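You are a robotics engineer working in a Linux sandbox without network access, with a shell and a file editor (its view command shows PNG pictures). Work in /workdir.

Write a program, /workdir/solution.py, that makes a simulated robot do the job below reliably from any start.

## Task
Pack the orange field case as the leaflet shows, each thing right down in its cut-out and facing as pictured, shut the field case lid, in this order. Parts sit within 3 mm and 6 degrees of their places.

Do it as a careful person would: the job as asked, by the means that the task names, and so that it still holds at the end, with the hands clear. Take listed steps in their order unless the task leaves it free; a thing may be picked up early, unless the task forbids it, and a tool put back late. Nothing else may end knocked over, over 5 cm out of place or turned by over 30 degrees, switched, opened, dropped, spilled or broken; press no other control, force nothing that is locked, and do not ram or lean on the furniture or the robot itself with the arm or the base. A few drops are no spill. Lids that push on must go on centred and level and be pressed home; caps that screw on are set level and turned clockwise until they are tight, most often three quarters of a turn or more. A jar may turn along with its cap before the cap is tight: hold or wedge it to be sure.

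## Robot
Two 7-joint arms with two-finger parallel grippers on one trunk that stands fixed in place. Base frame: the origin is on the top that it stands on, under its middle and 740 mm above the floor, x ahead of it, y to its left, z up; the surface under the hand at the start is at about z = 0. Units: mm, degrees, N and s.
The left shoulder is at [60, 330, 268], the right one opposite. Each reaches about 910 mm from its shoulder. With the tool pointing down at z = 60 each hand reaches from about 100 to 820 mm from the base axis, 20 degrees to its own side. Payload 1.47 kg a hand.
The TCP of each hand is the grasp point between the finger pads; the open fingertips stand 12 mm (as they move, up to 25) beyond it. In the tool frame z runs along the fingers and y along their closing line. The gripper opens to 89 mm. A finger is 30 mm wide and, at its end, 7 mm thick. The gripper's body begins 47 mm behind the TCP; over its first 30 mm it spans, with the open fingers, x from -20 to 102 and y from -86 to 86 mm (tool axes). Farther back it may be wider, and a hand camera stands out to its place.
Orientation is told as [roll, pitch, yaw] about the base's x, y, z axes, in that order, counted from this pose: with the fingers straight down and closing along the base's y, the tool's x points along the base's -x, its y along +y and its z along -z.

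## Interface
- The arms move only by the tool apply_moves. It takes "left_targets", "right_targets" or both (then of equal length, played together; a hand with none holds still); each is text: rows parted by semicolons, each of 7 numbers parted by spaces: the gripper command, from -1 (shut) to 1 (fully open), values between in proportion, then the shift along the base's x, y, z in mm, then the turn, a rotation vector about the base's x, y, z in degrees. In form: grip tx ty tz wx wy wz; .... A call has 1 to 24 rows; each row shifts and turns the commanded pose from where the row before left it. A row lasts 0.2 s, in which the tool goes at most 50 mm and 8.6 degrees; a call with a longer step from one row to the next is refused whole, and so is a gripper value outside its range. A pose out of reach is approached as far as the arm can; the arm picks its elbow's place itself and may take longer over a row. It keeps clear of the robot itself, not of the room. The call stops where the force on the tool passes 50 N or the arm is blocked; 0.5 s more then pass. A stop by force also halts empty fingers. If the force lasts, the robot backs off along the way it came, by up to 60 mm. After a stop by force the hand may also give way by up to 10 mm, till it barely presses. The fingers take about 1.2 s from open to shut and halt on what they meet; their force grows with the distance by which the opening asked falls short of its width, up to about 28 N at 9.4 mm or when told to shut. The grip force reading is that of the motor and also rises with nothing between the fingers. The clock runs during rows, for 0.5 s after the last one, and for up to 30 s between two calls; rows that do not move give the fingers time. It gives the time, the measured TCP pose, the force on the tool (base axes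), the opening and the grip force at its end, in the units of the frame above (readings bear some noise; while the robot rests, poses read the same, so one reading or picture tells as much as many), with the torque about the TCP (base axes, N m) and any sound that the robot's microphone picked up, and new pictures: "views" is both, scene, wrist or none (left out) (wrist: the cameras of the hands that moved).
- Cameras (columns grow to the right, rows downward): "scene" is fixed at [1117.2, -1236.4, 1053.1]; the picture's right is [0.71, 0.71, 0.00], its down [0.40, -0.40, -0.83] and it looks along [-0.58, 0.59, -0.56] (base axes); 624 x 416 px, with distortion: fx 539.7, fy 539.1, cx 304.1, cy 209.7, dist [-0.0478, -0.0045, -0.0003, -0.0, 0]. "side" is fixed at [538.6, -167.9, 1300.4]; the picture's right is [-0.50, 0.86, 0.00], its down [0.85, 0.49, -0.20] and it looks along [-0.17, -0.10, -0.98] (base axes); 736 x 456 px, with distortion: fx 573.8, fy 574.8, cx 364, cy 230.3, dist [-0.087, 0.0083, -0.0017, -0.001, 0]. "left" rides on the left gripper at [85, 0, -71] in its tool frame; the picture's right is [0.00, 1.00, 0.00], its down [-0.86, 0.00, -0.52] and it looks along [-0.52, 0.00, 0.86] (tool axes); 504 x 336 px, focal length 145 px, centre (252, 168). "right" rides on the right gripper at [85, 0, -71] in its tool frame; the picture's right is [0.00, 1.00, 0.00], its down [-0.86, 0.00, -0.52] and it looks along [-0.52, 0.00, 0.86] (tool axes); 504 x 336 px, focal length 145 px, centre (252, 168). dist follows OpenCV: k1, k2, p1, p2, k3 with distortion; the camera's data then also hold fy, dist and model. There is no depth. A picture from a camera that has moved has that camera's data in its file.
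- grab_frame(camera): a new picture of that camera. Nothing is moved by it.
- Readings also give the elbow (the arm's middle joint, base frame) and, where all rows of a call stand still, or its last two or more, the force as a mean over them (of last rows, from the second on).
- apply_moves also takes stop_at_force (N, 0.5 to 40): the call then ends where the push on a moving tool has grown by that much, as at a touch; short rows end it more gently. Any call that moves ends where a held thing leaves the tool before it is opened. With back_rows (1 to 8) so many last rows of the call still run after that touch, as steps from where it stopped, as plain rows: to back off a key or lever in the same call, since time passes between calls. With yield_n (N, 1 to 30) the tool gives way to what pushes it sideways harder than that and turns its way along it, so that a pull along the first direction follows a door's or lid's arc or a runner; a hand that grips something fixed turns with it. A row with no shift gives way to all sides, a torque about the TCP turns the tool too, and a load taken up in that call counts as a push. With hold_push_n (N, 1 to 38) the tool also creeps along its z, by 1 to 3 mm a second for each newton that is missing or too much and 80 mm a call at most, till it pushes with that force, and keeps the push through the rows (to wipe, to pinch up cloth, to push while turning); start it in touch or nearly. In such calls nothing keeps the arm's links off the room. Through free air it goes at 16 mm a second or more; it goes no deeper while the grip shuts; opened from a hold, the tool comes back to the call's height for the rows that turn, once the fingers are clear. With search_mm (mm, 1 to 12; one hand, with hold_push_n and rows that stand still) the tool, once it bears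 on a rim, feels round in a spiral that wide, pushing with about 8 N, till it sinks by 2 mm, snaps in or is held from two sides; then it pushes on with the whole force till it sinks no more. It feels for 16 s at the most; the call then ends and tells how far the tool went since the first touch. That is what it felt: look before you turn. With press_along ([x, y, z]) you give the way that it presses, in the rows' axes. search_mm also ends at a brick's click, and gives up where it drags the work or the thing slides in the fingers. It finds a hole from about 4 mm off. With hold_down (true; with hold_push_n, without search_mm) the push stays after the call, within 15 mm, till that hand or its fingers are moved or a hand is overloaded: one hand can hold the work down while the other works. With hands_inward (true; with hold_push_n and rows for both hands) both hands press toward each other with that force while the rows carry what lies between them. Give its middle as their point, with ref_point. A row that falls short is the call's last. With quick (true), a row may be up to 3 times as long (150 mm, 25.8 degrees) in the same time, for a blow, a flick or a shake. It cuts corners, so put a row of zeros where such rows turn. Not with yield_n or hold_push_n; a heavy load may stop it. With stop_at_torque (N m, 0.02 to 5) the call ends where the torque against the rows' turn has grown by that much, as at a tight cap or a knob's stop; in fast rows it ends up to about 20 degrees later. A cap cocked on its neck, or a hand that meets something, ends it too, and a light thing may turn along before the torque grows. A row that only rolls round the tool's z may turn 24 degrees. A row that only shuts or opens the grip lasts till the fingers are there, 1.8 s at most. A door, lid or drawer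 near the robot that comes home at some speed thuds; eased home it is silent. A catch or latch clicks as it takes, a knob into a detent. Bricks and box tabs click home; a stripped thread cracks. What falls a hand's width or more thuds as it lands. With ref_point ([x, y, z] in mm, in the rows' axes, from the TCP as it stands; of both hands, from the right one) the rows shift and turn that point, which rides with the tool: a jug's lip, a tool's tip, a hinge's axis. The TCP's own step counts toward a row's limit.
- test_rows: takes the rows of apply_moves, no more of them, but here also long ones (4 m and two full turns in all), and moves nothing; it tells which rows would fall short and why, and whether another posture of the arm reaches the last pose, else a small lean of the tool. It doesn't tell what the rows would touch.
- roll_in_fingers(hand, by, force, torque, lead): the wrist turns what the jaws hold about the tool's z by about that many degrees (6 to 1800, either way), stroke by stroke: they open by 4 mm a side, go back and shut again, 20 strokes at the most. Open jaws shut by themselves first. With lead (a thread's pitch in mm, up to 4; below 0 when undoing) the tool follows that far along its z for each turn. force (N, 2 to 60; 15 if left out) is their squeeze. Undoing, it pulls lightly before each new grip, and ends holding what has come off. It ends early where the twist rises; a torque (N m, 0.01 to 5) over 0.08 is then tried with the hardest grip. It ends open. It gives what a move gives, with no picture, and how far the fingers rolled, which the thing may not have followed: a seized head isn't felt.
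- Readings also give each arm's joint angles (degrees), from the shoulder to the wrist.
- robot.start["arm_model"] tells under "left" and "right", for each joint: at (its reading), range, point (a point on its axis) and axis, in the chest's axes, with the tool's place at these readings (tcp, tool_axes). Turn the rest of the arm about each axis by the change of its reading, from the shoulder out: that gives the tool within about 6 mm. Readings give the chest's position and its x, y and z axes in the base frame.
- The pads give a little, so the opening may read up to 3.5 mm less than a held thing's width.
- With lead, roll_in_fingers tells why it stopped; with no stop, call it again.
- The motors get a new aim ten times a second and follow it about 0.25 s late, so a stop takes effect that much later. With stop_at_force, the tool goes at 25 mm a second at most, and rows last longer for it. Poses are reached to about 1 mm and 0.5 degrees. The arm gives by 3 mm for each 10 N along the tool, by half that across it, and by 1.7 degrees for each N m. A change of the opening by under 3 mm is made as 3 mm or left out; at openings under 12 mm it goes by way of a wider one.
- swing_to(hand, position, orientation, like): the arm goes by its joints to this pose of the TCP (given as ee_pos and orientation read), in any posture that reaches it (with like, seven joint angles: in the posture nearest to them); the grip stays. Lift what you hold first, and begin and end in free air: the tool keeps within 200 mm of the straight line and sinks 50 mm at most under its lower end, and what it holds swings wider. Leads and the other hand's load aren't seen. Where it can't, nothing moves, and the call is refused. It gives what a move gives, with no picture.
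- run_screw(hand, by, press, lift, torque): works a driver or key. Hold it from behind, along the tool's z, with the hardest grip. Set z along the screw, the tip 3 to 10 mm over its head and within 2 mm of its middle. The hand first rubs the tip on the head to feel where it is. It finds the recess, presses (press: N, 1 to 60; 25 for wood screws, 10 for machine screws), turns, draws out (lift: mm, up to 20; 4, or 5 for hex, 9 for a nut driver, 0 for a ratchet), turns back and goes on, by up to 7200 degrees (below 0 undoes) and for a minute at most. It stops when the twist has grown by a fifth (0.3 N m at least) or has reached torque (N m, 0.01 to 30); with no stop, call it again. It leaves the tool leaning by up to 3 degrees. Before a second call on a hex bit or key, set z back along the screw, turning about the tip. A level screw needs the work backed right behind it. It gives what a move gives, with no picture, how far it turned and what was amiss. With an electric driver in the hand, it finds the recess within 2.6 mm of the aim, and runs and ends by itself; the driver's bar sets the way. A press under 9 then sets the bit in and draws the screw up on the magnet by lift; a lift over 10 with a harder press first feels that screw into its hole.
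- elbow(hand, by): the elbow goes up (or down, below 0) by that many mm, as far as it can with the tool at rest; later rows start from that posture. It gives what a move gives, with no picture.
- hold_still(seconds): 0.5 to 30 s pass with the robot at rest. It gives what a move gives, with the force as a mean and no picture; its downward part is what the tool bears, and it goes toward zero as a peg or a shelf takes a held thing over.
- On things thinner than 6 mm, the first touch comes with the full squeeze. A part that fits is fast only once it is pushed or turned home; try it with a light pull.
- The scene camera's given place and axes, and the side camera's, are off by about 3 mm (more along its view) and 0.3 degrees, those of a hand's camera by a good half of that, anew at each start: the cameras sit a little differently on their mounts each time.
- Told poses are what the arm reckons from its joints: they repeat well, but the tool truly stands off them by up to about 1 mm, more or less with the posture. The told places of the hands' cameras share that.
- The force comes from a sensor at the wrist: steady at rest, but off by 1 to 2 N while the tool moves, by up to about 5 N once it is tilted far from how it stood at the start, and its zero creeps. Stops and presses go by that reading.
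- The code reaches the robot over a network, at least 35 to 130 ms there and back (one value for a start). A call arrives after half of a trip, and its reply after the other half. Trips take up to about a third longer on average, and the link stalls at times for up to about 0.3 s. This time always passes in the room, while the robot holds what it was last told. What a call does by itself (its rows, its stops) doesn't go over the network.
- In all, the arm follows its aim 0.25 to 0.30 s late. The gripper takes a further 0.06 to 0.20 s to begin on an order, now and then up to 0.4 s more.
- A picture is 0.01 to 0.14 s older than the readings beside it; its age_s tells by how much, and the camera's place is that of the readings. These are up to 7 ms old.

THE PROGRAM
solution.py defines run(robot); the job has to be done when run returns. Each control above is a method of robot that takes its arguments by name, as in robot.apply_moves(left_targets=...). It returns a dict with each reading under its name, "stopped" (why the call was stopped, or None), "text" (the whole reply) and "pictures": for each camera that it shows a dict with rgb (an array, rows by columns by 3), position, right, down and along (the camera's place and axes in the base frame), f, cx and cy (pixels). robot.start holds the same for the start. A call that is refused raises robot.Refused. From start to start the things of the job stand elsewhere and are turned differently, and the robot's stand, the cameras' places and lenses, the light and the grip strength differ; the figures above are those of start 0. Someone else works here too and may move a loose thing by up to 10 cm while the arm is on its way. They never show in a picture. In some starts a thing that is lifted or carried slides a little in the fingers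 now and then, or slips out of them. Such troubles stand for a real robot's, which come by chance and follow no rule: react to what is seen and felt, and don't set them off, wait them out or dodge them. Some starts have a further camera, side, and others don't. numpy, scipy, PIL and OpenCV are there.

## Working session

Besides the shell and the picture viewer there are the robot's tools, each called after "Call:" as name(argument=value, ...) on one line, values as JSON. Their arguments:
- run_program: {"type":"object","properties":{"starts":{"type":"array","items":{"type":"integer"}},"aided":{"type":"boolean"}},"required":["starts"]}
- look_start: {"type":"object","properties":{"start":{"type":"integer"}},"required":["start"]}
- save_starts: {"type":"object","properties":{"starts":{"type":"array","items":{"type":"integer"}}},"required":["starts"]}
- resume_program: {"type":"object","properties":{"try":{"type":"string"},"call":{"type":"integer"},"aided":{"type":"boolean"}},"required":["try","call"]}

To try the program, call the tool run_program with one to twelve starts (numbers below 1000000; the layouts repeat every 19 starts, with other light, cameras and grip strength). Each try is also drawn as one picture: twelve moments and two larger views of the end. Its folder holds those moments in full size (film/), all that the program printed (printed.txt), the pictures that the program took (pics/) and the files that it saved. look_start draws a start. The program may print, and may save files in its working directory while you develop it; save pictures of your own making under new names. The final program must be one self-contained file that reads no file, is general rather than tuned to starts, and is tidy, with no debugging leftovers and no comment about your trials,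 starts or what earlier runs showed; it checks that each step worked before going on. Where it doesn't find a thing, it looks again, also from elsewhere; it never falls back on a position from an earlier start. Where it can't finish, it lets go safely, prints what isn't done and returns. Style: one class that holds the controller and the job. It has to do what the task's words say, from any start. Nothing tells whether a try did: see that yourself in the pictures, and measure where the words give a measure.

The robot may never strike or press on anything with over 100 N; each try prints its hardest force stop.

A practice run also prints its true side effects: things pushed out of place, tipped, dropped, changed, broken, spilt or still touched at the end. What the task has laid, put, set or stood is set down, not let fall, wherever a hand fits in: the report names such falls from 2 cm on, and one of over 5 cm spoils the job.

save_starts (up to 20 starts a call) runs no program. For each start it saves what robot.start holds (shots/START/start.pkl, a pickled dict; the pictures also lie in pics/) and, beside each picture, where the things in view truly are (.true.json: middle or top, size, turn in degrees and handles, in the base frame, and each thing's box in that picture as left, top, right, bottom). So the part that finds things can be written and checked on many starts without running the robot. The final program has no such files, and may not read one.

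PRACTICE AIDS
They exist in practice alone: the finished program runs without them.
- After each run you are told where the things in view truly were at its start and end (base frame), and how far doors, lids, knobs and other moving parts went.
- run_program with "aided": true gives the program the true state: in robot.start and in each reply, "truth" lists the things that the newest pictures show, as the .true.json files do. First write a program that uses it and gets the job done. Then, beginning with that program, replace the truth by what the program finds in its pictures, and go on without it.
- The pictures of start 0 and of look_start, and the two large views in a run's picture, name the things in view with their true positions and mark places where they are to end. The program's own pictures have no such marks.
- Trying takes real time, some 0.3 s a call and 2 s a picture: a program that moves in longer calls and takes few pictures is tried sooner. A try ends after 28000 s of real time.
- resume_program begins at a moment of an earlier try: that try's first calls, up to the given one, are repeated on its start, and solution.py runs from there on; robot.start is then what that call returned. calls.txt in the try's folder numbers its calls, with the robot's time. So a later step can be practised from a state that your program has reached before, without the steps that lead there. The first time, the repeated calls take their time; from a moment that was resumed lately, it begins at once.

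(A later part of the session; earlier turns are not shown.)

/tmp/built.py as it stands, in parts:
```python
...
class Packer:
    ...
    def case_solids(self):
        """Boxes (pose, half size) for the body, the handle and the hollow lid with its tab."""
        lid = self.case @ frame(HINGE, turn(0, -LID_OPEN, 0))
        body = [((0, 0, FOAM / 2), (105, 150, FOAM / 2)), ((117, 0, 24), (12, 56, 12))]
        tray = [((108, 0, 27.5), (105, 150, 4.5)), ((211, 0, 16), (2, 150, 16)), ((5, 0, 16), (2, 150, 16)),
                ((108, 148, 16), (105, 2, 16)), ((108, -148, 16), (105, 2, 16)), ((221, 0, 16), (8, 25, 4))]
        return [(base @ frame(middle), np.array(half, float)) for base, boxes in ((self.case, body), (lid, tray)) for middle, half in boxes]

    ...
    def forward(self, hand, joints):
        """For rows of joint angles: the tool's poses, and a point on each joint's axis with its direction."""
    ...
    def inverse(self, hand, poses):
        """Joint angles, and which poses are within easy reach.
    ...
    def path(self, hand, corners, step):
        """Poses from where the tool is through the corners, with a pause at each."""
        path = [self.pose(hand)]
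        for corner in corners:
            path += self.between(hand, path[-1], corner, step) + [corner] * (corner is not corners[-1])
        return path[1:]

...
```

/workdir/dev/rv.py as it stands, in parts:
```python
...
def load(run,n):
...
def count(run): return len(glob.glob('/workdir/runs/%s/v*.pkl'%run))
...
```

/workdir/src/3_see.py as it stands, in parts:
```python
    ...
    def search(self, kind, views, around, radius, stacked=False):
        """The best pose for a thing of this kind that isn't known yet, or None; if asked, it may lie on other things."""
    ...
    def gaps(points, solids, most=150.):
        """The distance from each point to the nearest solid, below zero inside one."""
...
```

Call:
run_program(starts=[57,59,60,62,64,66,69,71], aided=true)

```text
start 57: the program ran to its end; ended at 2268 s after 1434 calls; force stops 0; side effects: none; picture: runs/021_start57/film.png
truly, at the start (base frame, mm): folded travel drone middle [225.0, -525.0, 28.0], turned 90.0 degrees; spare flight pack middle [304.0, -606.0, 27.0], turned -77.0 degrees; spare flight pack middle [325.0, -553.0, 27.0], turned 90.0 degrees; spare flight pack middle [325.0, -501.0, 27.0], turned 90.0 degrees; spare flight pack middle [325.0, -449.0, 27.0], turned 90.0 degrees; green propeller box middle [215.0, 15.0, 28.0], turned 90.0 degrees; purple propeller box middle [270.0, 15.0, 28.0], turned 90.0 degrees; white action camera middle [481.0, 74.0, 25.0], turned 9.0 degrees; yellow cell checker middle [344.0, 70.0, 27.0], turned 29.0 degrees; red filter pot middle [327.0, -46.0, 28.0], turned 5.0 degrees; teal filter pot middle [265.0, 139.0, 28.0], turned 138.0 degrees; pink filter pot middle [480.0, -90.0, 19.0], turned 75.0 degrees; silver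 charging hub middle [443.0, -462.0, 27.0], turned 149.0 degrees; field case lid middle [168.0, -250.0, 156.0], turned to 102.0 degrees (shut 0.0, open 102.0); orange field case middle [332.0, -250.0, 31.0], turned 90.0 degrees; green kit board middle [320.0, -250.0, 5.0], turned 90.0 degrees
truly, at the end (base frame, mm): folded travel drone middle [257.0, -326.0, 50.0], turned 90.0 degrees; spare flight pack middle [335.0, -300.0, 49.0], turned 90.0 degrees; spare flight pack middle [334.0, -337.0, 49.0], turned 90.0 degrees; spare flight pack middle [335.0, -262.0, 49.0], turned 90.0 degrees; spare flight pack middle [335.0, -376.0, 49.0], turned 90.0 degrees; green propeller box middle [240.0, -174.0, 50.0], turned 90.0 degrees; purple propeller box middle [281.0, -173.0, 50.0], turned -90.0 degrees; white action camera middle [328.0, -204.0, 52.0], turned 90.0 degrees; yellow cell checker middle [328.0, -139.0, 49.0], turned 90.0 degrees; red filter pot middle [386.0, -216.0, 50.0], turned -62.0 degrees; teal filter pot middle [387.0, -173.0, 50.0], turned 170.0 degrees; pink filter pot middle [386.0, -130.0, 50.0], turned 169.0 degrees; silver charging hub middle [402.0, -320.0, 49.0], turned -90.0 degrees; field case lid middle [322.0, -250.0, 75.0], turned to -0.0 degrees (shut 0.0, open 102.0); orange field case middle [333.0, -250.0, 31.0], turned 90.0 degrees; green kit board middle [320.0, -250.0, 5.0], turned 90.0 degrees
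truly, parts that move: field case lid turns from 0 (shut) to 102 (open) degrees: 102 at the start, -0 to 102 on the way, -0 at the end
Trying again, as the fingers lost their hold
Trying again, as the fingers lost their hold
Trying again, as the pack is no longer where it was
Trying again, as the pack is no longer where it was
Trying again, as the pack is no longer where it was
Trying again, as the pack is no longer where it was
Trying again, as the fingers lost their hold
Trying again, as the pack is no longer where it was
Trying again, as the pack is no longer where it was
Trying again, as the way was blocked
Trying again, as the fingers lost their hold
Trying again, as the fingers lost their hold
Trying again, as the fingers lost their hold
Trying again, as the fingers lost their hold
Trying again, as the purple box is no longer where it was
Trying again, as the fingers lost their hold
Trying again, as the fingers lost their hold
The case is packed and its lid is latched.

start 59: the program ran to its end; ended at 2219 s after 1432 calls; force stops 1, the hardest at 50 N; side effects: none; picture: runs/021_start59/film.png
truly, at the start (base frame, mm): folded travel drone middle [325.0, -525.0, 28.0], turned 90.0 degrees; spare flight pack middle [425.0, -605.0, 27.0], turned 90.0 degrees; spare flight pack middle [425.0, -553.0, 27.0], turned 90.0 degrees; spare flight pack middle [425.0, -501.0, 27.0], turned 90.0 degrees; spare flight pack middle [425.0, -449.0, 27.0], turned 90.0 degrees; green propeller box middle [315.0, 15.0, 28.0], turned 90.0 degrees; purple propeller box middle [370.0, 15.0, 28.0], turned 90.0 degrees; white action camera middle [494.0, -51.0, 30.0], turned 161.0 degrees; yellow cell checker middle [455.0, 82.0, 27.0], turned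 -8.0 degrees; red filter pot middle [417.0, -44.0, 28.0], turned 150.0 degrees; teal filter pot middle [244.0, 104.0, 14.0], turned -90.0 degrees; pink filter pot middle [531.0, 124.0, 28.0], turned 50.0 degrees; silver charging hub middle [587.0, -505.0, 11.0], turned -87.0 degrees; field case lid middle [268.0, -250.0, 156.0], turned to 102.0 degrees (shut 0.0, open 102.0); orange field case middle [432.0, -250.0, 31.0], turned 90.0 degrees; green kit board middle [420.0, -250.0, 5.0], turned 90.0 degrees
truly, at the end (base frame, mm): folded travel drone middle [357.0, -326.0, 50.0], turned 90.0 degrees; spare flight pack middle [435.0, -337.0, 49.0], turned 90.0 degrees; spare flight pack middle [435.0, -300.0, 49.0], turned 90.0 degrees; spare flight pack middle [435.0, -262.0, 49.0], turned 90.0 degrees; spare flight pack middle [435.0, -376.0, 49.0], turned 90.0 degrees; green propeller box middle [341.0, -174.0, 50.0], turned 90.0 degrees; purple propeller box middle [380.0, -174.0, 50.0], turned 90.0 degrees; white action camera middle [428.0, -204.0, 52.0], turned 90.0 degrees; yellow cell checker middle [429.0, -141.0, 49.0], turned 90.0 degrees; red filter pot middle [487.0, -216.0, 50.0], turned 90.0 degrees; teal filter pot middle [487.0, -173.0, 50.0], turned -31.0 degrees; pink filter pot middle [486.0, -130.0, 50.0], turned 83.0 degrees; silver charging hub middle [501.0, -320.0, 49.0], turned 90.0 degrees; field case lid middle [422.0, -250.0, 75.0], turned to -0.0 degrees (shut 0.0, open 102.0); orange field case middle [432.0, -250.0, 31.0], turned 90.0 degrees; green kit board middle [420.0, -250.0, 5.0], turned 90.0 degrees
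truly, parts that move: field case lid turns from 0 (shut) to 102 (open) degrees: 102 at the start, 0 to 102 on the way, -0 at the end
Trying again, as the fingers lost their hold
Trying again, as the fingers did not close on the drone as they should
Trying again, as the drone is no longer where it was
Trying again, as the drone is no longer where it was
Trying again, as the fingers lost their hold
Trying again, as the pack is no longer where it was
Trying again, as the fingers lost their hold
Trying again, as the fingers lost their hold
Trying again, as the fingers lost their hold
Trying again, as the fingers lost their hold
Trying again, as the fingers lost their hold
Trying again, as the fingers lost their hold
Trying again, as the fingers lost their hold
The case is packed and its lid is latched.

start 60: the program ran to its end; ended at 1879 s after 1299 calls; force stops 0; side effects: none; picture: runs/021_start60/film.png
truly, at the start (base frame, mm): folded travel drone middle [325.0, -525.0, 28.0], turned 90.0 degrees; spare flight pack middle [425.0, -605.0, 27.0], turned 90.0 degrees; spare flight pack middle [425.0, -553.0, 27.0], turned 90.0 degrees; spare flight pack middle [425.0, -501.0, 27.0], turned 90.0 degrees; spare flight pack middle [425.0, -449.0, 27.0], turned 90.0 degrees; green propeller box middle [315.0, 15.0, 28.0], turned 90.0 degrees; purple propeller box middle [385.0, 47.0, 28.0], turned -101.0 degrees; white action camera middle [577.0, 37.0, 26.0], turned -154.0 degrees; yellow cell checker middle [456.0, 91.0, 27.0], turned 16.0 degrees; red filter pot middle [377.0, 139.0, 28.0], turned 120.0 degrees; teal filter pot middle [430.0, -52.0, 28.0], turned 104.0 degrees; pink filter pot middle [506.0, 170.0, 14.0], turned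 -3.0 degrees; silver charging hub middle [555.0, -584.0, 27.0], turned -176.0 degrees; field case lid middle [268.0, -250.0, 156.0], turned to 102.0 degrees (shut 0.0, open 102.0); orange field case middle [432.0, -250.0, 31.0], turned 90.0 degrees; green kit board middle [420.0, -250.0, 5.0], turned 90.0 degrees
truly, at the end (base frame, mm): folded travel drone middle [357.0, -325.0, 50.0], turned 90.0 degrees; spare flight pack middle [436.0, -262.0, 49.0], turned 90.0 degrees; spare flight pack middle [436.0, -299.0, 49.0], turned 90.0 degrees; spare flight pack middle [436.0, -377.0, 49.0], turned 90.0 degrees; spare flight pack middle [435.0, -337.0, 49.0], turned 90.0 degrees; green propeller box middle [340.0, -174.0, 50.0], turned 90.0 degrees; purple propeller box middle [380.0, -174.0, 50.0], turned -90.0 degrees; white action camera middle [428.0, -203.0, 52.0], turned 90.0 degrees; yellow cell checker middle [428.0, -141.0, 49.0], turned 90.0 degrees; red filter pot middle [485.0, -216.0, 50.0], turned 82.0 degrees; teal filter pot middle [486.0, -172.0, 50.0], turned 112.0 degrees; pink filter pot middle [486.0, -130.0, 50.0], turned 78.0 degrees; silver charging hub middle [501.0, -319.0, 49.0], turned 90.0 degrees; field case lid middle [422.0, -250.0, 75.0], turned to -0.0 degrees (shut 0.0, open 102.0); orange field case middle [432.0, -250.0, 31.0], turned 90.0 degrees; green kit board middle [420.0, -250.0, 5.0], turned 90.0 degrees
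truly, parts that move: field case lid turns from 0 (shut) to 102 (open) degrees: 102 at the start, -0 to 102 on the way, -0 at the end
Trying again, as the fingers lost their hold
Trying again, as the fingers lost their hold
Trying again, as the fingers lost their hold
Trying again, as the fingers lost their hold
Trying again, as the fingers lost their hold
Trying again, as the fingers lost their hold
Trying again, as the fingers lost their hold
Trying again, as the fingers lost their hold
The case is packed and its lid is latched.

start 62: the program ran to its end; ended at 2440 s after 1650 calls; force stops 0; side effects: none; picture: runs/021_start62/film.png
truly, at the start (base frame, mm): folded travel drone middle [225.0, -525.0, 28.0], turned 90.0 degrees; spare flight pack middle [325.0, -605.0, 27.0], turned 90.0 degrees; spare flight pack middle [325.0, -553.0, 27.0], turned 90.0 degrees; spare flight pack middle [325.0, -501.0, 27.0], turned 90.0 degrees; spare flight pack middle [325.0, -449.0, 27.0], turned 90.0 degrees; green propeller box middle [457.0, 177.0, 11.0], turned 178.0 degrees; purple propeller box middle [273.0, 65.0, 28.0], turned -113.0 degrees; white action camera middle [276.0, -43.0, 30.0], turned -81.0 degrees; yellow cell checker middle [335.0, 60.0, 27.0], turned 90.0 degrees; red filter pot middle [485.0, 20.0, 14.0], turned 89.0 degrees; teal filter pot middle [343.0, 130.0, 28.0], turned 73.0 degrees; pink filter pot middle [388.0, 1.0, 28.0], turned 118.0 degrees; silver charging hub middle [448.0, -496.0, 27.0], turned -104.0 degrees; field case lid middle [168.0, -250.0, 156.0], turned to 102.0 degrees (shut 0.0, open 102.0); orange field case middle [332.0, -250.0, 31.0], turned 90.0 degrees; green kit board middle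 [320.0, -250.0, 5.0], turned 90.0 degrees
truly, at the end (base frame, mm): folded travel drone middle [258.0, -325.0, 50.0], turned 90.0 degrees; spare flight pack middle [336.0, -337.0, 49.0], turned 90.0 degrees; spare flight pack middle [335.0, -375.0, 49.0], turned 90.0 degrees; spare flight pack middle [336.0, -261.0, 49.0], turned 90.0 degrees; spare flight pack middle [336.0, -299.0, 49.0], turned 90.0 degrees; green propeller box middle [241.0, -175.0, 50.0], turned -90.0 degrees; purple propeller box middle [280.0, -174.0, 50.0], turned -90.0 degrees; white action camera middle [329.0, -204.0, 52.0], turned 90.0 degrees; yellow cell checker middle [329.0, -140.0, 49.0], turned 90.0 degrees; red filter pot middle [387.0, -215.0, 50.0], turned 44.0 degrees; teal filter pot middle [386.0, -174.0, 50.0], turned -109.0 degrees; pink filter pot middle [387.0, -130.0, 50.0], turned 156.0 degrees; silver charging hub middle [402.0, -320.0, 49.0], turned -90.0 degrees; field case lid middle [322.0, -250.0, 75.0], turned to -0.0 degrees (shut 0.0, open 102.0); orange field case middle [333.0, -250.0, 31.0], turned 90.0 degrees; green kit board middle [320.0, -250.0, 5.0], turned 90.0 degrees
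truly, parts that move: field case lid turns from 0 (shut) to 102 (open) degrees: 102 at the start, -0 to 102 on the way, -0 at the end
Trying again, as the fingers lost their hold
Trying again, as the fingers lost their hold
Trying again, as the fingers lost their hold
Trying again, as the fingers lost their hold
Trying again, as the fingers lost their hold
Trying again, as the fingers lost their hold
Trying again, as the pack is no longer where it was
Trying again, as the pack is no longer where it was
Trying again, as the way was blocked
Trying again, as the green box is no longer where it was
Trying again, as the fingers lost their hold
Trying again, as the fingers lost their hold
Trying again, as the fingers lost their hold
Trying again, as the fingers lost their hold
Trying again, as the fingers lost their hold
Trying again, as the fingers lost their hold
Trying again, as the fingers lost their hold
Trying again, as the fingers lost their hold
Trying again, as the teal pot is no longer where it was
The case is packed and its lid is latched.

start 64: the program ran to its end; ended at 1572 s after 1088 calls; force stops 0; side effects: case camera on the floor; case hub on the floor; picture: runs/021_start64/film.png
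truly, at the start (base frame, mm): folded travel drone middle [325.0, -525.0, 28.0], turned 90.0 degrees; spare flight pack middle [425.0, -605.0, 27.0], turned 90.0 degrees; spare flight pack middle [425.0, -553.0, 27.0], turned 90.0 degrees; spare flight pack middle [425.0, -501.0, 27.0], turned 90.0 degrees; spare flight pack middle [447.0, -447.0, 27.0], turned 53.0 degrees; green propeller box middle [365.0, -74.0, 28.0], turned 180.0 degrees; purple propeller box middle [372.0, 86.0, 28.0], turned 166.0 degrees; white action camera middle [581.0, 19.0, 25.0], turned 158.0 degrees; yellow cell checker middle [429.0, 13.0, 27.0], turned -53.0 degrees; red filter pot middle [489.0, 18.0, 28.0], turned -79.0 degrees; teal filter pot middle [515.0, 120.0, 28.0], turned 123.0 degrees; pink filter pot middle [459.0, -61.0, 28.0], turned 112.0 degrees; silver charging hub middle [578.0, -484.0, 24.0], turned 131.0 degrees; field case lid middle [268.0, -250.0, 156.0], turned to 102.0 degrees (shut 0.0, open 102.0); orange field case middle [432.0, -250.0, 31.0], turned 90.0 degrees; green kit board middle [420.0, -250.0, 5.0], turned 90.0 degrees
truly, at the end (base frame, mm): folded travel drone middle [358.0, -326.0, 50.0], turned 90.0 degrees; spare flight pack middle [435.0, -299.0, 49.0], turned 90.0 degrees; spare flight pack middle [435.0, -337.0, 49.0], turned 90.0 degrees; spare flight pack middle [435.0, -376.0, 49.0], turned 90.0 degrees; spare flight pack middle [434.0, -262.0, 49.0], turned 90.0 degrees; green propeller box middle [339.0, -174.0, 50.0], turned -90.0 degrees; purple propeller box middle [381.0, -173.0, 50.0], turned -90.0 degrees; white action camera middle [796.0, 288.0, -726.0], turned 124.0 degrees; yellow cell checker middle [428.0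, -139.0, 49.0], turned 91.0 degrees; red filter pot middle [486.0, -215.0, 50.0], turned -108.0 degrees; teal filter pot middle [487.0, -173.0, 50.0], turned 177.0 degrees; pink filter pot middle [485.0, -130.0, 50.0], turned 103.0 degrees; silver charging hub middle [1050.0, -327.0, -729.0], turned 4.0 degrees; field case lid middle [268.0, -250.0, 156.0], turned to 102.0 degrees (shut 0.0, open 102.0); orange field case middle [432.0, -250.0, 31.0], turned 90.0 degrees; green kit board middle [420.0, -250.0, 5.0], turned 90.0 degrees
truly, parts that move: field case lid turns from 0 (shut) to 102 (open) degrees: 102 at the start, 102 to 102 on the way, 102 at the end
Trying again, as the fingers lost their hold
Trying again, as the fingers lost their hold
Trying again, as the fingers lost their hold
Trying again, as the fingers lost their hold
Trying again, as the fingers lost their hold
Trying again, as the fingers lost their hold
GIVEN UP hub
Trying again, as the fingers lost their hold
GIVEN UP camera
Trying again, as the fingers lost their hold
Trying again, as the fingers lost their hold
Stopped, as test over. The lid is not latched. Not packed: nothing.

start 66: the program ran to its end; ended at 1463 s after 974 calls; force stops 0; side effects: none; picture: runs/021_start66/film.png
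truly, at the start (base frame, mm): folded travel drone middle [325.0, -525.0, 28.0], turned 90.0 degrees; spare flight pack middle [425.0, -605.0, 27.0], turned 90.0 degrees; spare flight pack middle [425.0, -553.0, 27.0], turned 90.0 degrees; spare flight pack middle [425.0, -501.0, 27.0], turned 90.0 degrees; spare flight pack middle [425.0, -449.0, 27.0], turned 90.0 degrees; green propeller box middle [510.0, 133.0, 28.0], turned -146.0 degrees; purple propeller box middle [370.0, 15.0, 28.0], turned 90.0 degrees; white action camera middle [435.0, -25.0, 30.0], turned 90.0 degrees; yellow cell checker middle [435.0, 60.0, 27.0], turned 90.0 degrees; red filter pot middle [491.0, 33.0, 28.0], turned -38.0 degrees; teal filter pot middle [392.0, 167.0, 14.0], turned -180.0 degrees; pink filter pot middle [578.0, -117.0, 19.0], turned 172.0 degrees; silver charging hub middle [543.0, -611.0, 27.0], turned -96.0 degrees; field case lid middle [268.0, -250.0, 156.0], turned to 102.0 degrees (shut 0.0, open 102.0); orange field case middle [432.0, -250.0, 31.0], turned 90.0 degrees; green kit board middle [420.0, -250.0, 5.0], turned 90.0 degrees
truly, at the end (base frame, mm): folded travel drone middle [358.0, -326.0, 50.0], turned 90.0 degrees; spare flight pack middle [436.0, -300.0, 49.0], turned 90.0 degrees; spare flight pack middle [435.0, -338.0, 49.0], turned 90.0 degrees; spare flight pack middle [435.0, -261.0, 49.0], turned 90.0 degrees; spare flight pack middle [436.0, -375.0, 49.0], turned 90.0 degrees; green propeller box middle [340.0, -174.0, 50.0], turned -90.0 degrees; purple propeller box middle [380.0, -174.0, 50.0], turned 90.0 degrees; white action camera middle [428.0, -204.0, 52.0], turned 90.0 degrees; yellow cell checker middle [428.0, -140.0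, 49.0], turned 90.0 degrees; red filter pot middle [487.0, -217.0, 50.0], turned -74.0 degrees; teal filter pot middle [486.0, -174.0, 50.0], turned 176.0 degrees; pink filter pot middle [486.0, -129.0, 50.0], turned -99.0 degrees; silver charging hub middle [502.0, -320.0, 49.0], turned -90.0 degrees; field case lid middle [422.0, -250.0, 75.0], turned to -0.0 degrees (shut 0.0, open 102.0); orange field case middle [433.0, -250.0, 31.0], turned 90.0 degrees; green kit board middle [420.0, -250.0, 5.0], turned 90.0 degrees
truly, parts that move: field case lid turns from 0 (shut) to 102 (open) degrees: 102 at the start, -0 to 102 on the way, -0 at the end
Trying again, as the fingers lost their hold
Trying again, as the fingers lost their hold
Trying again, as the fingers lost their hold
Trying again, as the fingers lost their hold
Trying again, as the fingers lost their hold
Trying again, as the fingers lost their hold
Trying again, as the fingers lost their hold
Trying again, as the fingers lost their hold
The case is packed and its lid is latched.

start 69: the program ran to its end; ended at 1395 s after 958 calls; force stops 0; side effects: none; picture: runs/021_start69/film.png
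truly, at the start (base frame, mm): folded travel drone middle [225.0, -525.0, 28.0], turned 90.0 degrees; spare flight pack middle [309.0, -609.0, 27.0], turned 131.0 degrees; spare flight pack middle [325.0, -553.0, 27.0], turned 90.0 degrees; spare flight pack middle [303.0, -503.0, 27.0], turned 80.0 degrees; spare flight pack middle [421.0, -459.0, 27.0], turned -134.0 degrees; green propeller box middle [215.0, 15.0, 28.0], turned 90.0 degrees; purple propeller box middle [270.0, 15.0, 28.0], turned 90.0 degrees; white action camera middle [347.0, -64.0, 30.0], turned -89.0 degrees; yellow cell checker middle [351.0, 71.0, 27.0], turned -113.0 degrees; red filter pot middle [445.0, 13.0, 28.0], turned 119.0 degrees; teal filter pot middle [431.0, 114.0, 28.0], turned -101.0 degrees; pink filter pot middle [292.0, 136.0, 28.0], turned -4.0 degrees; silver charging hub middle [441.0, -611.0, 27.0], turned 88.0 degrees; field case lid middle [168.0, -250.0, 156.0], turned to 102.0 degrees (shut 0.0, open 102.0); orange field case middle [332.0, -250.0, 31.0], turned 90.0 degrees; green kit board middle [320.0, -250.0, 5.0], turned 90.0 degrees
truly, at the end (base frame, mm): folded travel drone middle [258.0, -326.0, 50.0], turned 90.0 degrees; spare flight pack middle [335.0, -262.0, 49.0], turned 90.0 degrees; spare flight pack middle [336.0, -300.0, 49.0], turned 90.0 degrees; spare flight pack middle [336.0, -338.0, 49.0], turned 90.0 degrees; spare flight pack middle [336.0, -377.0, 49.0], turned 90.0 degrees; green propeller box middle [240.0, -175.0, 50.0], turned 90.0 degrees; purple propeller box middle [280.0, -174.0, 50.0], turned 90.0 degrees; white action camera middle [328.0, -204.0, 52.0], turned 90.0 degrees; yellow cell checker middle [329.0, -139.0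, 49.0], turned 90.0 degrees; red filter pot middle [387.0, -216.0, 50.0], turned 80.0 degrees; teal filter pot middle [387.0, -173.0, 50.0], turned 83.0 degrees; pink filter pot middle [387.0, -130.0, 50.0], turned 12.0 degrees; silver charging hub middle [401.0, -320.0, 49.0], turned -90.0 degrees; field case lid middle [322.0, -250.0, 75.0], turned to -0.0 degrees (shut 0.0, open 102.0); orange field case middle [332.0, -250.0, 31.0], turned 90.0 degrees; green kit board middle [320.0, -250.0, 5.0], turned 90.0 degrees
truly, parts that move: field case lid turns from 0 (shut) to 102 (open) degrees: 102 at the start, 0 to 102 on the way, -0 at the end
Trying again, as the fingers lost their hold
Trying again, as the fingers lost their hold
Trying again, as the fingers lost their hold
Trying again, as the fingers lost their hold
Trying again, as the fingers lost their hold
The case is packed and its lid is latched.

start 71: the program ran to its end; ended at 2156 s after 1488 calls; force stops 0; side effects: none; picture: runs/021_start71/film.png
truly, at the start (base frame, mm): folded travel drone middle [225.0, -525.0, 28.0], turned 90.0 degrees; spare flight pack middle [325.0, -605.0, 27.0], turned 90.0 degrees; spare flight pack middle [325.0, -553.0, 27.0], turned 90.0 degrees; spare flight pack middle [347.0, -500.0, 27.0], turned -55.0 degrees; spare flight pack middle [325.0, -449.0, 27.0], turned 90.0 degrees; green propeller box middle [215.0, 15.0, 28.0], turned 90.0 degrees; purple propeller box middle [270.0, 15.0, 28.0], turned 90.0 degrees; white action camera middle [335.0, -25.0, 30.0], turned 90.0 degrees; yellow cell checker middle [356.0, 85.0, 27.0], turned -71.0 degrees; red filter pot middle [476.0, -20.0, 19.0], turned -10.0 degrees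; teal filter pot middle [385.0, 174.0, 14.0], turned -5.0 degrees; pink filter pot middle [440.0, 71.0, 28.0], turned -8.0 degrees; silver charging hub middle [482.0, -590.0, 18.0], turned 90.0 degrees; field case lid middle [168.0, -250.0, 156.0], turned to 102.0 degrees (shut 0.0, open 102.0); orange field case middle [332.0, -250.0, 31.0], turned 90.0 degrees; green kit board middle [320.0, -250.0, 5.0], turned 90.0 degrees
truly, at the end (base frame, mm): folded travel drone middle [258.0, -327.0, 50.0], turned 90.0 degrees; spare flight pack middle [335.0, -300.0, 49.0], turned 90.0 degrees; spare flight pack middle [336.0, -377.0, 49.0], turned 89.0 degrees; spare flight pack middle [335.0, -338.0, 49.0], turned 90.0 degrees; spare flight pack middle [336.0, -262.0, 49.0], turned 90.0 degrees; green propeller box middle [240.0, -175.0, 50.0], turned 90.0 degrees; purple propeller box middle [281.0, -175.0, 50.0], turned -90.0 degrees; white action camera middle [328.0, -205.0, 52.0], turned 89.0 degrees; yellow cell checker middle [329.0, -140.0, 49.0], turned 90.0 degrees; red filter pot middle [387.0, -216.0, 50.0], turned -32.0 degrees; teal filter pot middle [386.0, -174.0, 50.0], turned 25.0 degrees; pink filter pot middle [386.0, -130.0, 50.0], turned -12.0 degrees; silver charging hub middle [402.0, -321.0, 49.0], turned -90.0 degrees; field case lid middle [322.0, -250.0, 75.0], turned to -0.0 degrees (shut 0.0, open 102.0); orange field case middle [333.0, -250.0, 31.0], turned 90.0 degrees; green kit board middle [320.0, -250.0, 5.0], turned 90.0 degrees
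truly, parts that move: field case lid turns from 0 (shut) to 102 (open) degrees: 102 at the start, 0 to 102 on the way, -0 at the end
Trying again, as the fingers lost their hold
Trying again, as the fingers lost their hold
Trying again, as the fingers lost their hold
Trying again, as the way was blocked
Trying again, as the way was blocked
Trying again, as the way was blocked
Trying again, as the pack is no longer where it was
Trying again, as the fingers lost their hold
Trying again, as the fingers lost their hold
Trying again, as the fingers lost their hold
Trying again, as the fingers lost their hold
Trying again, as the fingers lost their hold
Trying again, as the fingers lost their hold
The case is packed and its lid is latched.
```

```bash
cd /workdir/runs; for k in 57 59 62 71; do echo == $k; grep -B4 -A2 "STOP" 021_start$k/log.txt | grep -v "aim \|case \[" | cut -c1-290; done; grep -E "DROP" 021_start64/log.txt
```

```text
== 57
 737   measure pack [True, False, True] [0.93, 2569.25, 0.0, 1.0, 0.0, 0.67] v 89
 741   measure pack [True, False, True] [0.93, 2457.03, 0.17, 1.0, 0.17, 0.77] v 90
 746   inspected pack [-17.0, -463.0, 10.0] [0.0, -1.0, -0.0] TRUE-EST [0.4, 0.0, 0.5] y0.0 T90 v 91
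 746 STEP pack right w 74.0 12 from [-17.0, -463.0, 10.0] [0.0, -1.0, -0.0] [-0.0, 52.0, 0.0] to ([-25.0, -330.0, 26.0], [0.0, 0.0, 1.0]) [0.0, -38.0, 90.0] [0.93, 2373.78, 0.31, 1.0, 0.14, 0.55] v 91
 759   STOP stopped in row 1 (right hand): the arm was blocked (upper arm on something outside); the commanded pose is now the measured one [347.0, -709.0, 58.0] [-14.0, 48.0, -31.0, 91.0, -12.0, 82.0, 138.0]
 759 SETBACK the way was blocked v 91 [28.02, -459.43, 57.8] 86.0 [0.5, -0.2, 0.6]
== 59
== 62
 698   inspected pack [-75.0, -470.0, 9.0] [-0.0, 1.0, 0.0] TRUE-EST [0.3, -0.9, 0.5] y135.0 T90 v 77
 698 STEP pack right w 74.0 12 from [-75.0, -470.0, 9.0] [-0.0, 1.0, 0.0] [0.0, -38.0, 135.0] to ([-75.0, -470.0, 18.0], [0.0, 0.0, 1.0]) [0.0, 52.0, -0.0] [0.76, 2031.85, 0.32, 1.0, 0.1, 0.73] v 77
 708   there [-3.74, 2.12, 0.0] 0.66 753 TRUE-EST [0.3, -0.9, 0.5] y135.0 T90 v 78
 731   swing held [-37.0, -21.0, 34.0, 0.0, -47.0, -1.0, 34.0] [10.0, 12.0, 24.0]
 739   STOP stopped in row 6 (right hand): the arm was blocked (upper arm on something outside); the commanded pose is now the measured one [266.0, -720.0, 38.0] [-12.0, 47.0, -39.0, 103.0, -10.0, 74.0, 136.0]
 741   STOP stopped in row 2 (right hand): the arm was blocked (upper arm on something outside); the commanded pose is now the measured one [268.0, -720.0, 40.0] [-11.0, 47.0, -39.0, 103.0, -10.0, 74.0, 136.0]
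 760   inspected pack [-70.0, -470.0, 18.0] [0.0, 0.0, 1.0] TRUE-EST [-0.5, -0.9, 0.5] y0.0 T0 v 80
 760 STEP pack right w 19.0 12 from [-70.0, -470.0, 18.0] [0.0, 0.0, 1.0] [-0.0, 0.0, 90.0] to 3 [0.0, 0.0, -180.0] [0.85, 1499.25, 0.99, 1.0, 0.99, 0.74] v 80
--
 994   swing held [10.0, 4.0, -14.0, -1.0, 6.0, 4.0, -4.0] [1.0, 0.0, 1.0]
1016   inspected hub [75.0, -330.0, 57.0] [-1.0, -0.0, 0.0] TRUE-EST [0.3, -0.7, 0.0] y1.0 T90 v 104
1016 STEP hub right w 22.0 12 from [75.0, -330.0, 57.0] [-1.0, -0.0, 0.0] [0.0, -52.0, 180.0] to ([75.0, -330.0, 27.0], [0.0, 0.0, 1.0]) [-0.0, 38.0, 45.0] [0.91, 723.63, 0.58, 1.0, 0.41, 0.67] v 104
1027   swing  [-21.0, 2.0, 21.0, 0.0, 3.0, 0.0, -2.0] [0.0, 0.0, 1.0]
1031   STOP stopped in row 6 (right hand): the arm was blocked (upper arm on something outside); the commanded pose is now the measured one [452.0, -578.0, 123.0] [-8.0, 48.0, -22.0, 74.0, -8.0, 107.0, -29.0]
1031 SETBACK the way was blocked v 104 [131.67, -328.63, 122.6] 34.5 [0.6, 0.0, 0.3]
== 71
 482   inspected pack [76.0, -230.0, 46.0] [1.0, 0.0, 0.0] TRUE-EST [-2.1, -1.0, 0.0] y-90.0 T90 v 51
 482 STEP pack right w 19.0 12 from [76.0, -230.0, 46.0] [1.0, 0.0, 0.0] [0.0, -52.0, 178.0] to ([-75.0, -470.0, 18.0], [0.0, 0.0, 1.0]) [0.0, 38.0, 0.0] [0.6, 596.05, 0.36, 1.0, 0.36, 0.59] v 51
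 499   there [-5.75, -1.54, 0.0] 0.37 0 TRUE-EST [-2.1, -1.0, 0.0] y-90.0 T90 v 52
 518   swing held [-19.0, -6.0, 20.0, -0.0, -13.0, 0.0, 10.0] [2.0, 1.0, 5.0]
 520   STOP stopped in row 8 (right hand): the arm was blocked (upper arm on something outside); the commanded pose is now the measured one [411.0, -717.0, 86.0] [-12.0, 47.0, -35.0, 84.0, -1.0, 81.0, 134.0]
 520 SETBACK the way was blocked v 52 [90.81, -467.05, 85.9] 18.9 [0.5, 0.0, -1.1]
 530   swing held [8.0, 2.0, -9.0, -0.0, 3.0, 1.0, -3.0] [0.0, 0.0, 1.0]
--
 555   measure pack [True, True, False] [0.58, 592.16, 0.52, 1.0, 0.36, 0.51] v 55
 555   inspected pack [76.0, -230.0, 46.0] [1.0, -0.0, -0.0] TRUE-EST [-0.6, -1.5, 0.0] y-91.0 T90 v 55
 555 STEP pack right w 19.0 12 from [76.0, -230.0, 46.0] [1.0, -0.0, -0.0] [-0.0, -38.0, 178.0] to ([-75.0, -470.0, 18.0], [0.0, 0.0, 1.0]) [0.0, 52.0, 0.0] [0.58, 592.16, 0.52, 1.0, 0.36, 0.51] v 55
 571   there [-6.03, -1.44, 0.0] 0.22 104 TRUE-EST [-0.6, -1.5, 0.0] y-91.0 T90 v 56
 596   STOP stopped in row 4 (right hand): the arm was blocked (upper arm on something outside); the commanded pose is now the measured one [353.0, -717.0, 117.0] [-14.0, 45.0, -33.0, 85.0, -13.0, 91.0, 136.0]
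 596 SETBACK the way was blocked v 56 [33.41, -467.25, 117.3] 19.2 [1.1, 0.7, -0.7]
 629   inspected pack [76.0, -230.0, 46.0] [1.0, 0.0, 0.0] TRUE-EST [-1.9, -1.2, 0.0] y-92.0 T90 v 59
 629 STEP pack right w 19.0 12 from [76.0, -230.0, 46.0] [1.0, 0.0, 0.0] [0.0, -52.0, 178.0] to ([-75.0, -470.0, 18.0], [0.0, 0.0, 1.0]) [0.0, 38.0, 0.0] [0.6, 589.2, 0.6, 1.0, 0.33, 0.66] v 59
 644   there [-6.95, -0.75, 0.0] 0.0 9 TRUE-EST [-1.9, -1.2, 0.0] y-92.0 T90 v 60
 668   swing held [-17.0, -5.0, 18.0, -0.0, -10.0, 0.0, 8.0] [1.0, 1.0, 3.0]
 670   STOP stopped in row 8 (right hand): the arm was blocked (upper arm on something outside); the commanded pose is now the measured one [414.0, -715.0, 87.0] [-12.0, 46.0, -35.0, 84.0, -1.0, 81.0, 133.0]
 670 SETBACK the way was blocked v 60 [93.61, -464.75, 86.7] 18.9 [0.4, 0.0, -1.5]
 113 DROP drone [-77.0, -275.0, 88.0] [0.0, -0.0, 90.0]
 202 DROP pack [22.0, -127.0, 105.0] [-9.0, 10.0, 177.0]
 321 DROP pack [10.0, -197.0, 89.0] [0.0, -0.0, -180.0]
 447 DROP pack [-7.0, -350.0, 125.0] [-8.0, -25.0, -178.0]
 684 DROP hub [116.0, -126.0, 103.0] [-16.0, 15.0, 101.0]
1022 DROP camera [161.0, 269.0, 90.0] [-12.0, -5.0, -110.0]
1173 DROP checker [9.0, 181.0, 99.0] [0.0, 0.0, -156.0]
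```

```bash
cd /workdir/dev; export OMP_NUM_THREADS=1 OPENBLAS_NUM_THREADS=1; cat > a1.py <<'E'
from rv import *
import re,os
def up(s,J):
    tools,links,axes=s.forward('right',np.array([J],float))
    P=np.linspace(links[:,1],links[:,3],13,axis=1)
    g=s.gaps(P,s.case_solids()[2:],200.)[0]
    return g,links[0],axes[0],tools[0]
for run in sorted(os.listdir('/workdir/runs')):
    if run[:3]<'016' or not os.path.exists('/workdir/runs/%s/log.txt'%run): continue
    for l in open('/workdir/runs/%s/log.txt'%run):
        m=re.search(r'STOP.*blocked \((.*?)\).* (\[.*?\]) (\[.*?\])$',l)
        if m:
            s,v=load(run,10); J=eval(m[3]); g,L,A,T=up(s,J)
            pj=s.inverse('right',T[None])[0][0]
            print(run,m[1][:9],round(s.case[0,3]),J,'gaps',g[:8].round().astype(int),'plan',pj.round()[:4],up(s,pj)[0][2:].min().round())
print(L.round(),A.round(2))
E
python a1.py; grep -n -i "force\|stop" ../runs/021_start59/log.txt | head; grep -n "HEARD\|SETBACK\|DROP\|inspected drone" ../runs/021_start59/log.txt | head -20 | cut -c1-170
```

```text
016_start5 forearm o 320 [51.0, -65.0, -88.0, 117.0, -24.0, 97.0, 70.0] gaps [ 78  90 103 117 131 148 166 186] plan [-16.  14. -43. 117.] 85.0
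016_start5 upper arm 320 [28.0, 53.0, 6.0, 62.0, 11.0, 90.0, 30.0] gaps [78 62 52 45 42 50 65 84] plan [31. 53.  0. 62.] 42.0
016_start5 upper arm 320 [35.0, 60.0, -6.0, 51.0, 16.0, 101.0, 18.0] gaps [78 61 48 37 30 36 50 68] plan [32. 60.  0. 51.] 30.0
016_start5 upper arm 320 [34.0, 58.0, -6.0, 48.0, 16.0, 106.0, 19.0] gaps [78 61 49 39 33 40 54 72] plan [31. 58.  0. 48.] 34.0
016_start5 upper arm 320 [31.0, 54.0, 5.0, 59.0, 6.0, 97.0, 19.0] gaps [78 62 52 44 40 48 62 80] plan [34. 54.  0. 59.] 40.0
016_start5 upper arm 320 [40.0, 64.0, 27.0, 61.0, 18.0, 88.0, -127.0] gaps [78 63 51 38 29 30 38 52] plan [54. 61.  0. 59.] 38.0
016_start5 upper arm 320 [40.0, 64.0, 27.0, 60.0, 18.0, 89.0, -127.0] gaps [78 63 51 38 29 30 38 52] plan [54. 61.  0. 58.] 38.0
020_start41 forearm o 419 [-1.0, -46.0, -22.0, 152.0, -16.0, 72.0, -147.0] gaps [176 193 200 200 200 200 200 200] plan [  4. -47. -26. 152.] 200.0
020_start41 forearm o 419 [2.0, -47.0, -24.0, 152.0, -18.0, 73.0, -145.0] gaps [176 193 200 200 200 200 200 200] plan [  4. -48. -25. 152.] 200.0
021_start57 upper arm 319 [-14.0, 48.0, -31.0, 91.0, -12.0, 82.0, 138.0] gaps [ 77  62  54  56  65  75  88 105] plan [-14.  48. -32.  91.] 54.0
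021_start62 upper arm 320 [-12.0, 47.0, -39.0, 103.0, -10.0, 74.0, 136.0] gaps [ 77  63  56  59  68  78  92 109] plan [-15.  45. -36. 103.] 58.0
021_start62 upper arm 320 [-11.0, 47.0, -39.0, 103.0, -10.0, 74.0, 136.0] gaps [ 77  63  56  59  68  78  92 109] plan [-14.  45. -35. 103.] 58.0
021_start62 upper arm 320 [-8.0, 48.0, -22.0, 74.0, -8.0, 107.0, -29.0] gaps [ 77  62  53  55  64  73  88 106] plan [ -7.  48. -23.  74.] 53.0
021_start71 upper arm 320 [-12.0, 47.0, -35.0, 84.0, -1.0, 81.0, 134.0] gaps [ 77  63  56  58  68  78  91 109] plan [-15.  46. -31.  84.] 57.0
021_start71 upper arm 320 [-14.0, 45.0, -33.0, 85.0, -13.0, 91.0, 136.0] gaps [ 77  64  58  61  71  81  95 112] plan [-15.  45. -32.  85.] 58.0
021_start71 upper arm 320 [-12.0, 46.0, -35.0, 84.0, -1.0, 81.0, 133.0] gaps [ 77  63  57  60  69  79  93 111] plan [-15.  45. -31.  84.] 58.0
[[  60. -330.  268.]
 [  60. -330.  268.]
 [ 266. -374.  472.]
 [ 289. -409.  441.]
 [ 514. -652.  323.]
 [ 514. -652.  323.]
 [ 504. -709.  214.]] [[ 0.    0.    1.  ]
 [ 0.21  0.98  0.  ]
 [ 0.7  -0.15  0.69]
 [ 0.56  0.72 -0.41]
 [ 0.51 -0.69 -0.51]
 [ 0.55  0.72 -0.43]
 [-0.58 -0.04 -0.82]]
3:  86   inspected drone [-95.0, -275.0, 28.0] [-0.0, 0.0, 1.0] TRUE-EST [0.4, 0.5, -0.0] y90.0 T0 v 16
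8: 113 DROP drone [44.0, -273.0, 116.0] [-31.0, -6.0, 92.0]
9: 113 SETBACK the fingers lost their hold v 18 [30.79, -274.9, 137.9] 88.4 [-0.2, -0.1, 0.2]
15: 159   inspected drone [119.0, -256.0, 28.0] [0.0, 0.0, -1.0] TRUE-EST [3.8, -3.8, 3.0] y90.0 T166 v 25
18: 187 SETBACK the fingers did not close on the drone as they should v 26 [118.99, -199.9, 45.3] 67.3 [-0.5, 0.0, 0.5]
20: 204   inspected drone [125.0, -255.0, 28.0] [-0.0, -0.0, -1.0] TRUE-EST [0.3, -4.3, -0.0] y92.0 T180 v 29
24: 215 SETBACK the drone is no longer where it was v 30 [112.19, -298.5, 82.7] 62.9 [-0.6, -0.4, -0.2]
27: 240   inspected drone [125.0, -255.0, 28.0] [-0.0, -0.0, -1.0] TRUE-EST [0.3, -4.9, -0.0] y92.0 T180 v 34
30: 251 SETBACK the drone is no longer where it was v 35 [113.69, -339.7, 83.4] 62.9 [-0.8, -0.2, 0.1]
33: 276   inspected drone [125.0, -255.0, 28.0] [-0.0, -0.0, -1.0] TRUE-EST [0.3, -4.7, -0.0] y92.0 T180 v 39
37: 344   inspected drone [-101.0, -486.0, 60.0] [-1.0, 0.0, 0.0] TRUE-EST [-0.4, -0.4, -0.0] y34.0 T90 v 42
41: 407   inspected drone [-76.0, -470.0, 19.0] [0.0, 0.0, 1.0] TRUE-EST [-0.2, 0.1, 0.0] y0.0 T0 v 45
65: 529   HEARD thud
66: 529 DROP pack [9.0, -219.0, 126.0] [-29.0, 5.0, 179.0]
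67: 529 SETBACK the fingers lost their hold v 59 [6.29, -233.8, 152.5] 88.7 [-0.7, -0.5, 0.3]
74: 566 SETBACK the pack is no longer where it was v 65 [9.29, -177.8, 81.9] 86.1 [-0.5, -0.2, 1.0]
85: 656   HEARD thud
86: 656 DROP pack [5.0, -303.0, 108.0] [-0.0, 0.0, 180.0]
87: 656 SETBACK the fingers lost their hold v 73 [5.29, -303.5, 138.6] 88.7 [-0.5, -0.3, 0.9]
139:1007 SETBACK the fingers lost their hold v 106 [174.39, -239.5, 77.3] 3.5 [-0.8, 0.0, 0.9]
```

```bash
cd /workdir/dev; export OMP_NUM_THREADS=1 OPENBLAS_NUM_THREADS=1; cat > a2.py <<'E'
from rv import *
import re,os
B=[];G=[]
for run in sorted(os.listdir('/workdir/runs')):
    if run[:3]<'016' or not os.path.exists('/workdir/runs/%s/v010.pkl'%run): continue
    s,v=load(run,10)
    if s.case[0,3]>340: continue
    for l in open('/workdir/runs/%s/log.txt'%run):
        m=re.search(r'STOP.*blocked \((upper.*?)\).* (\[.*?\]) (\[.*?\])$',l)
        if m: B.append(eval(m[3]))
        m=re.search(r' J (\[.*?\])',l)
        if m: G.append(eval(m[1]))
    for n in range(1,count(run)+1):
        G.append(pickle.load(open('/workdir/runs/%s/v%03d.pkl'%(run,n),'rb'))['now']['right_joint angles'])
pickle.dump((np.array(B,float),np.array(G,float)),open('/tmp/arm.pkl','wb'))
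E
python a2.py; cat > a3.py <<'E'
from rv import *
B,G=pickle.load(open('/tmp/arm.pkl','rb')); s,v=load('021_start71',10)
G=G[G[:,1]>30]; print(len(B),len(G))
for j1 in range(-40,70,10):
    m=(G[:,0]>=j1)&(G[:,0]<j1+10)
    if m.any(): print(j1,m.sum(),G[m][np.argsort(-G[m][:,1])[:3],:3].round().tolist())
def gap(J,a,b):
    t,L,A=s.forward('right',J); return s.gaps(L[:,1]+a*A[:,2]+b*A[:,1],s.case_solids()[2:],200.)
for a in (20,40,60,80,100):
    for b in (-40,0,20,40,60):
        print(a,b,gap(B,a,b).round().astype(int),'free min',np.sort(gap(G,a,b))[:4].round())
E
python a3.py
```

```text
13 91
-40 2 [[-31.0, 50.0, -36.0], [-31.0, 49.0, -38.0]]
-30 4 [[-29.0, 42.0, -46.0], [-28.0, 42.0, -46.0], [-29.0, 42.0, -44.0]]
-20 4 [[-16.0, 47.0, -33.0], [-14.0, 46.0, -28.0], [-14.0, 40.0, -34.0]]
-10 10 [[-5.0, 47.0, -22.0], [-2.0, 43.0, -18.0], [-3.0, 38.0, -26.0]]
0 4 [[0.0, 45.0, -20.0], [3.0, 36.0, -35.0], [3.0, 32.0, -11.0]]
20 5 [[21.0, 47.0, -3.0], [26.0, 41.0, -4.0], [23.0, 33.0, 3.0]]
30 8 [[38.0, 42.0, -7.0], [31.0, 42.0, 4.0], [38.0, 42.0, -6.0]]
40 18 [[49.0, 51.0, 9.0], [49.0, 51.0, 9.0], [44.0, 46.0, 1.0]]
50 16 [[58.0, 52.0, -3.0], [53.0, 51.0, 2.0], [53.0, 51.0, 2.0]]
60 13 [[61.0, 54.0, 5.0], [64.0, 50.0, -0.0], [68.0, 41.0, -0.0]]
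20 -40 [50 45 46 49 43 43 76 75 74 72 75 77 75] free min [42. 43. 43. 43.]
20 0 [67 66 66 67 66 66 67 67 67 67 67 68 68] free min [67. 68. 68. 68.]
20 20 [76 77 77 77 78 78 63 64 64 64 64 64 64] free min [59. 59. 61. 62.]
20 40 [85 88 88 87 91 91 58 60 60 62 60 59 60] free min [50. 50. 53. 53.]
20 60 [ 94  99  99  96 103 103  54  56  57  59  56  55  57] free min [42. 42. 45. 45.]
40 -40 [47 41 43 46 38 38 70 69 68 66 69 72 70] free min [44. 46. 46. 46.]
40 0 [61 58 59 61 58 58 62 62 62 61 62 64 63] free min [62. 63. 63. 63.]
40 20 [68 68 68 69 69 69 58 59 60 59 59 60 60] free min [56. 56. 59. 59.]
40 40 [76 78 78 78 80 80 55 56 57 57 56 57 57] free min [49. 49. 54. 55.]
40 60 [85 89 89 87 92 92 47 49 50 52 49 49 50] free min [40. 40. 43. 44.]
60 -40 [52 45 47 51 41 41 68 68 68 65 68 71 69] free min [51. 53. 53. 54.]
60 0 [60 55 56 60 52 52 63 64 63 62 64 66 65] free min [63. 63. 64. 64.]
60 20 [62 60 61 63 60 60 60 61 62 61 61 63 62] free min [58. 59. 61. 62.]
60 40 [69 70 70 70 72 72 55 55 55 54 55 57 56] free min [54. 55. 55. 56.]
60 60 [77 80 81 80 83 83 45 47 47 48 47 48 48] free min [46. 46. 46. 46.]
80 -40 [60 51 54 59 46 46 72 73 73 71 73 76 74] free min [49. 54. 55. 57.]
80 0 [57 47 50 56 43 43 69 70 70 69 70 73 72] free min [63. 64. 66. 66.]
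80 20 [58 53 54 58 52 52 68 69 69 68 69 72 71] free min [64. 66. 67. 68.]
80 40 [64 62 63 65 63 63 60 60 60 58 60 63 61] free min [58. 61. 62. 62.]
80 60 [71 71 72 73 74 74 51 53 53 52 53 55 54] free min [53. 53. 53. 58.]
100 -40 [69 58 61 68 47 47 81 82 82 80 82 86 84] free min [54. 59. 61. 61.]
100 0 [60 47 51 58 42 42 79 81 81 79 81 84 82] free min [67. 67. 70. 70.]
100 20 [60 52 54 60 48 48 78 80 80 77 80 83 81] free min [68. 75. 76. 76.]
100 40 [64 58 60 65 57 57 70 70 70 67 70 74 71] free min [67. 69. 70. 72.]
100 60 [70 66 68 71 67 67 62 63 63 62 63 66 65] free min [63. 64. 65. 67.]
```

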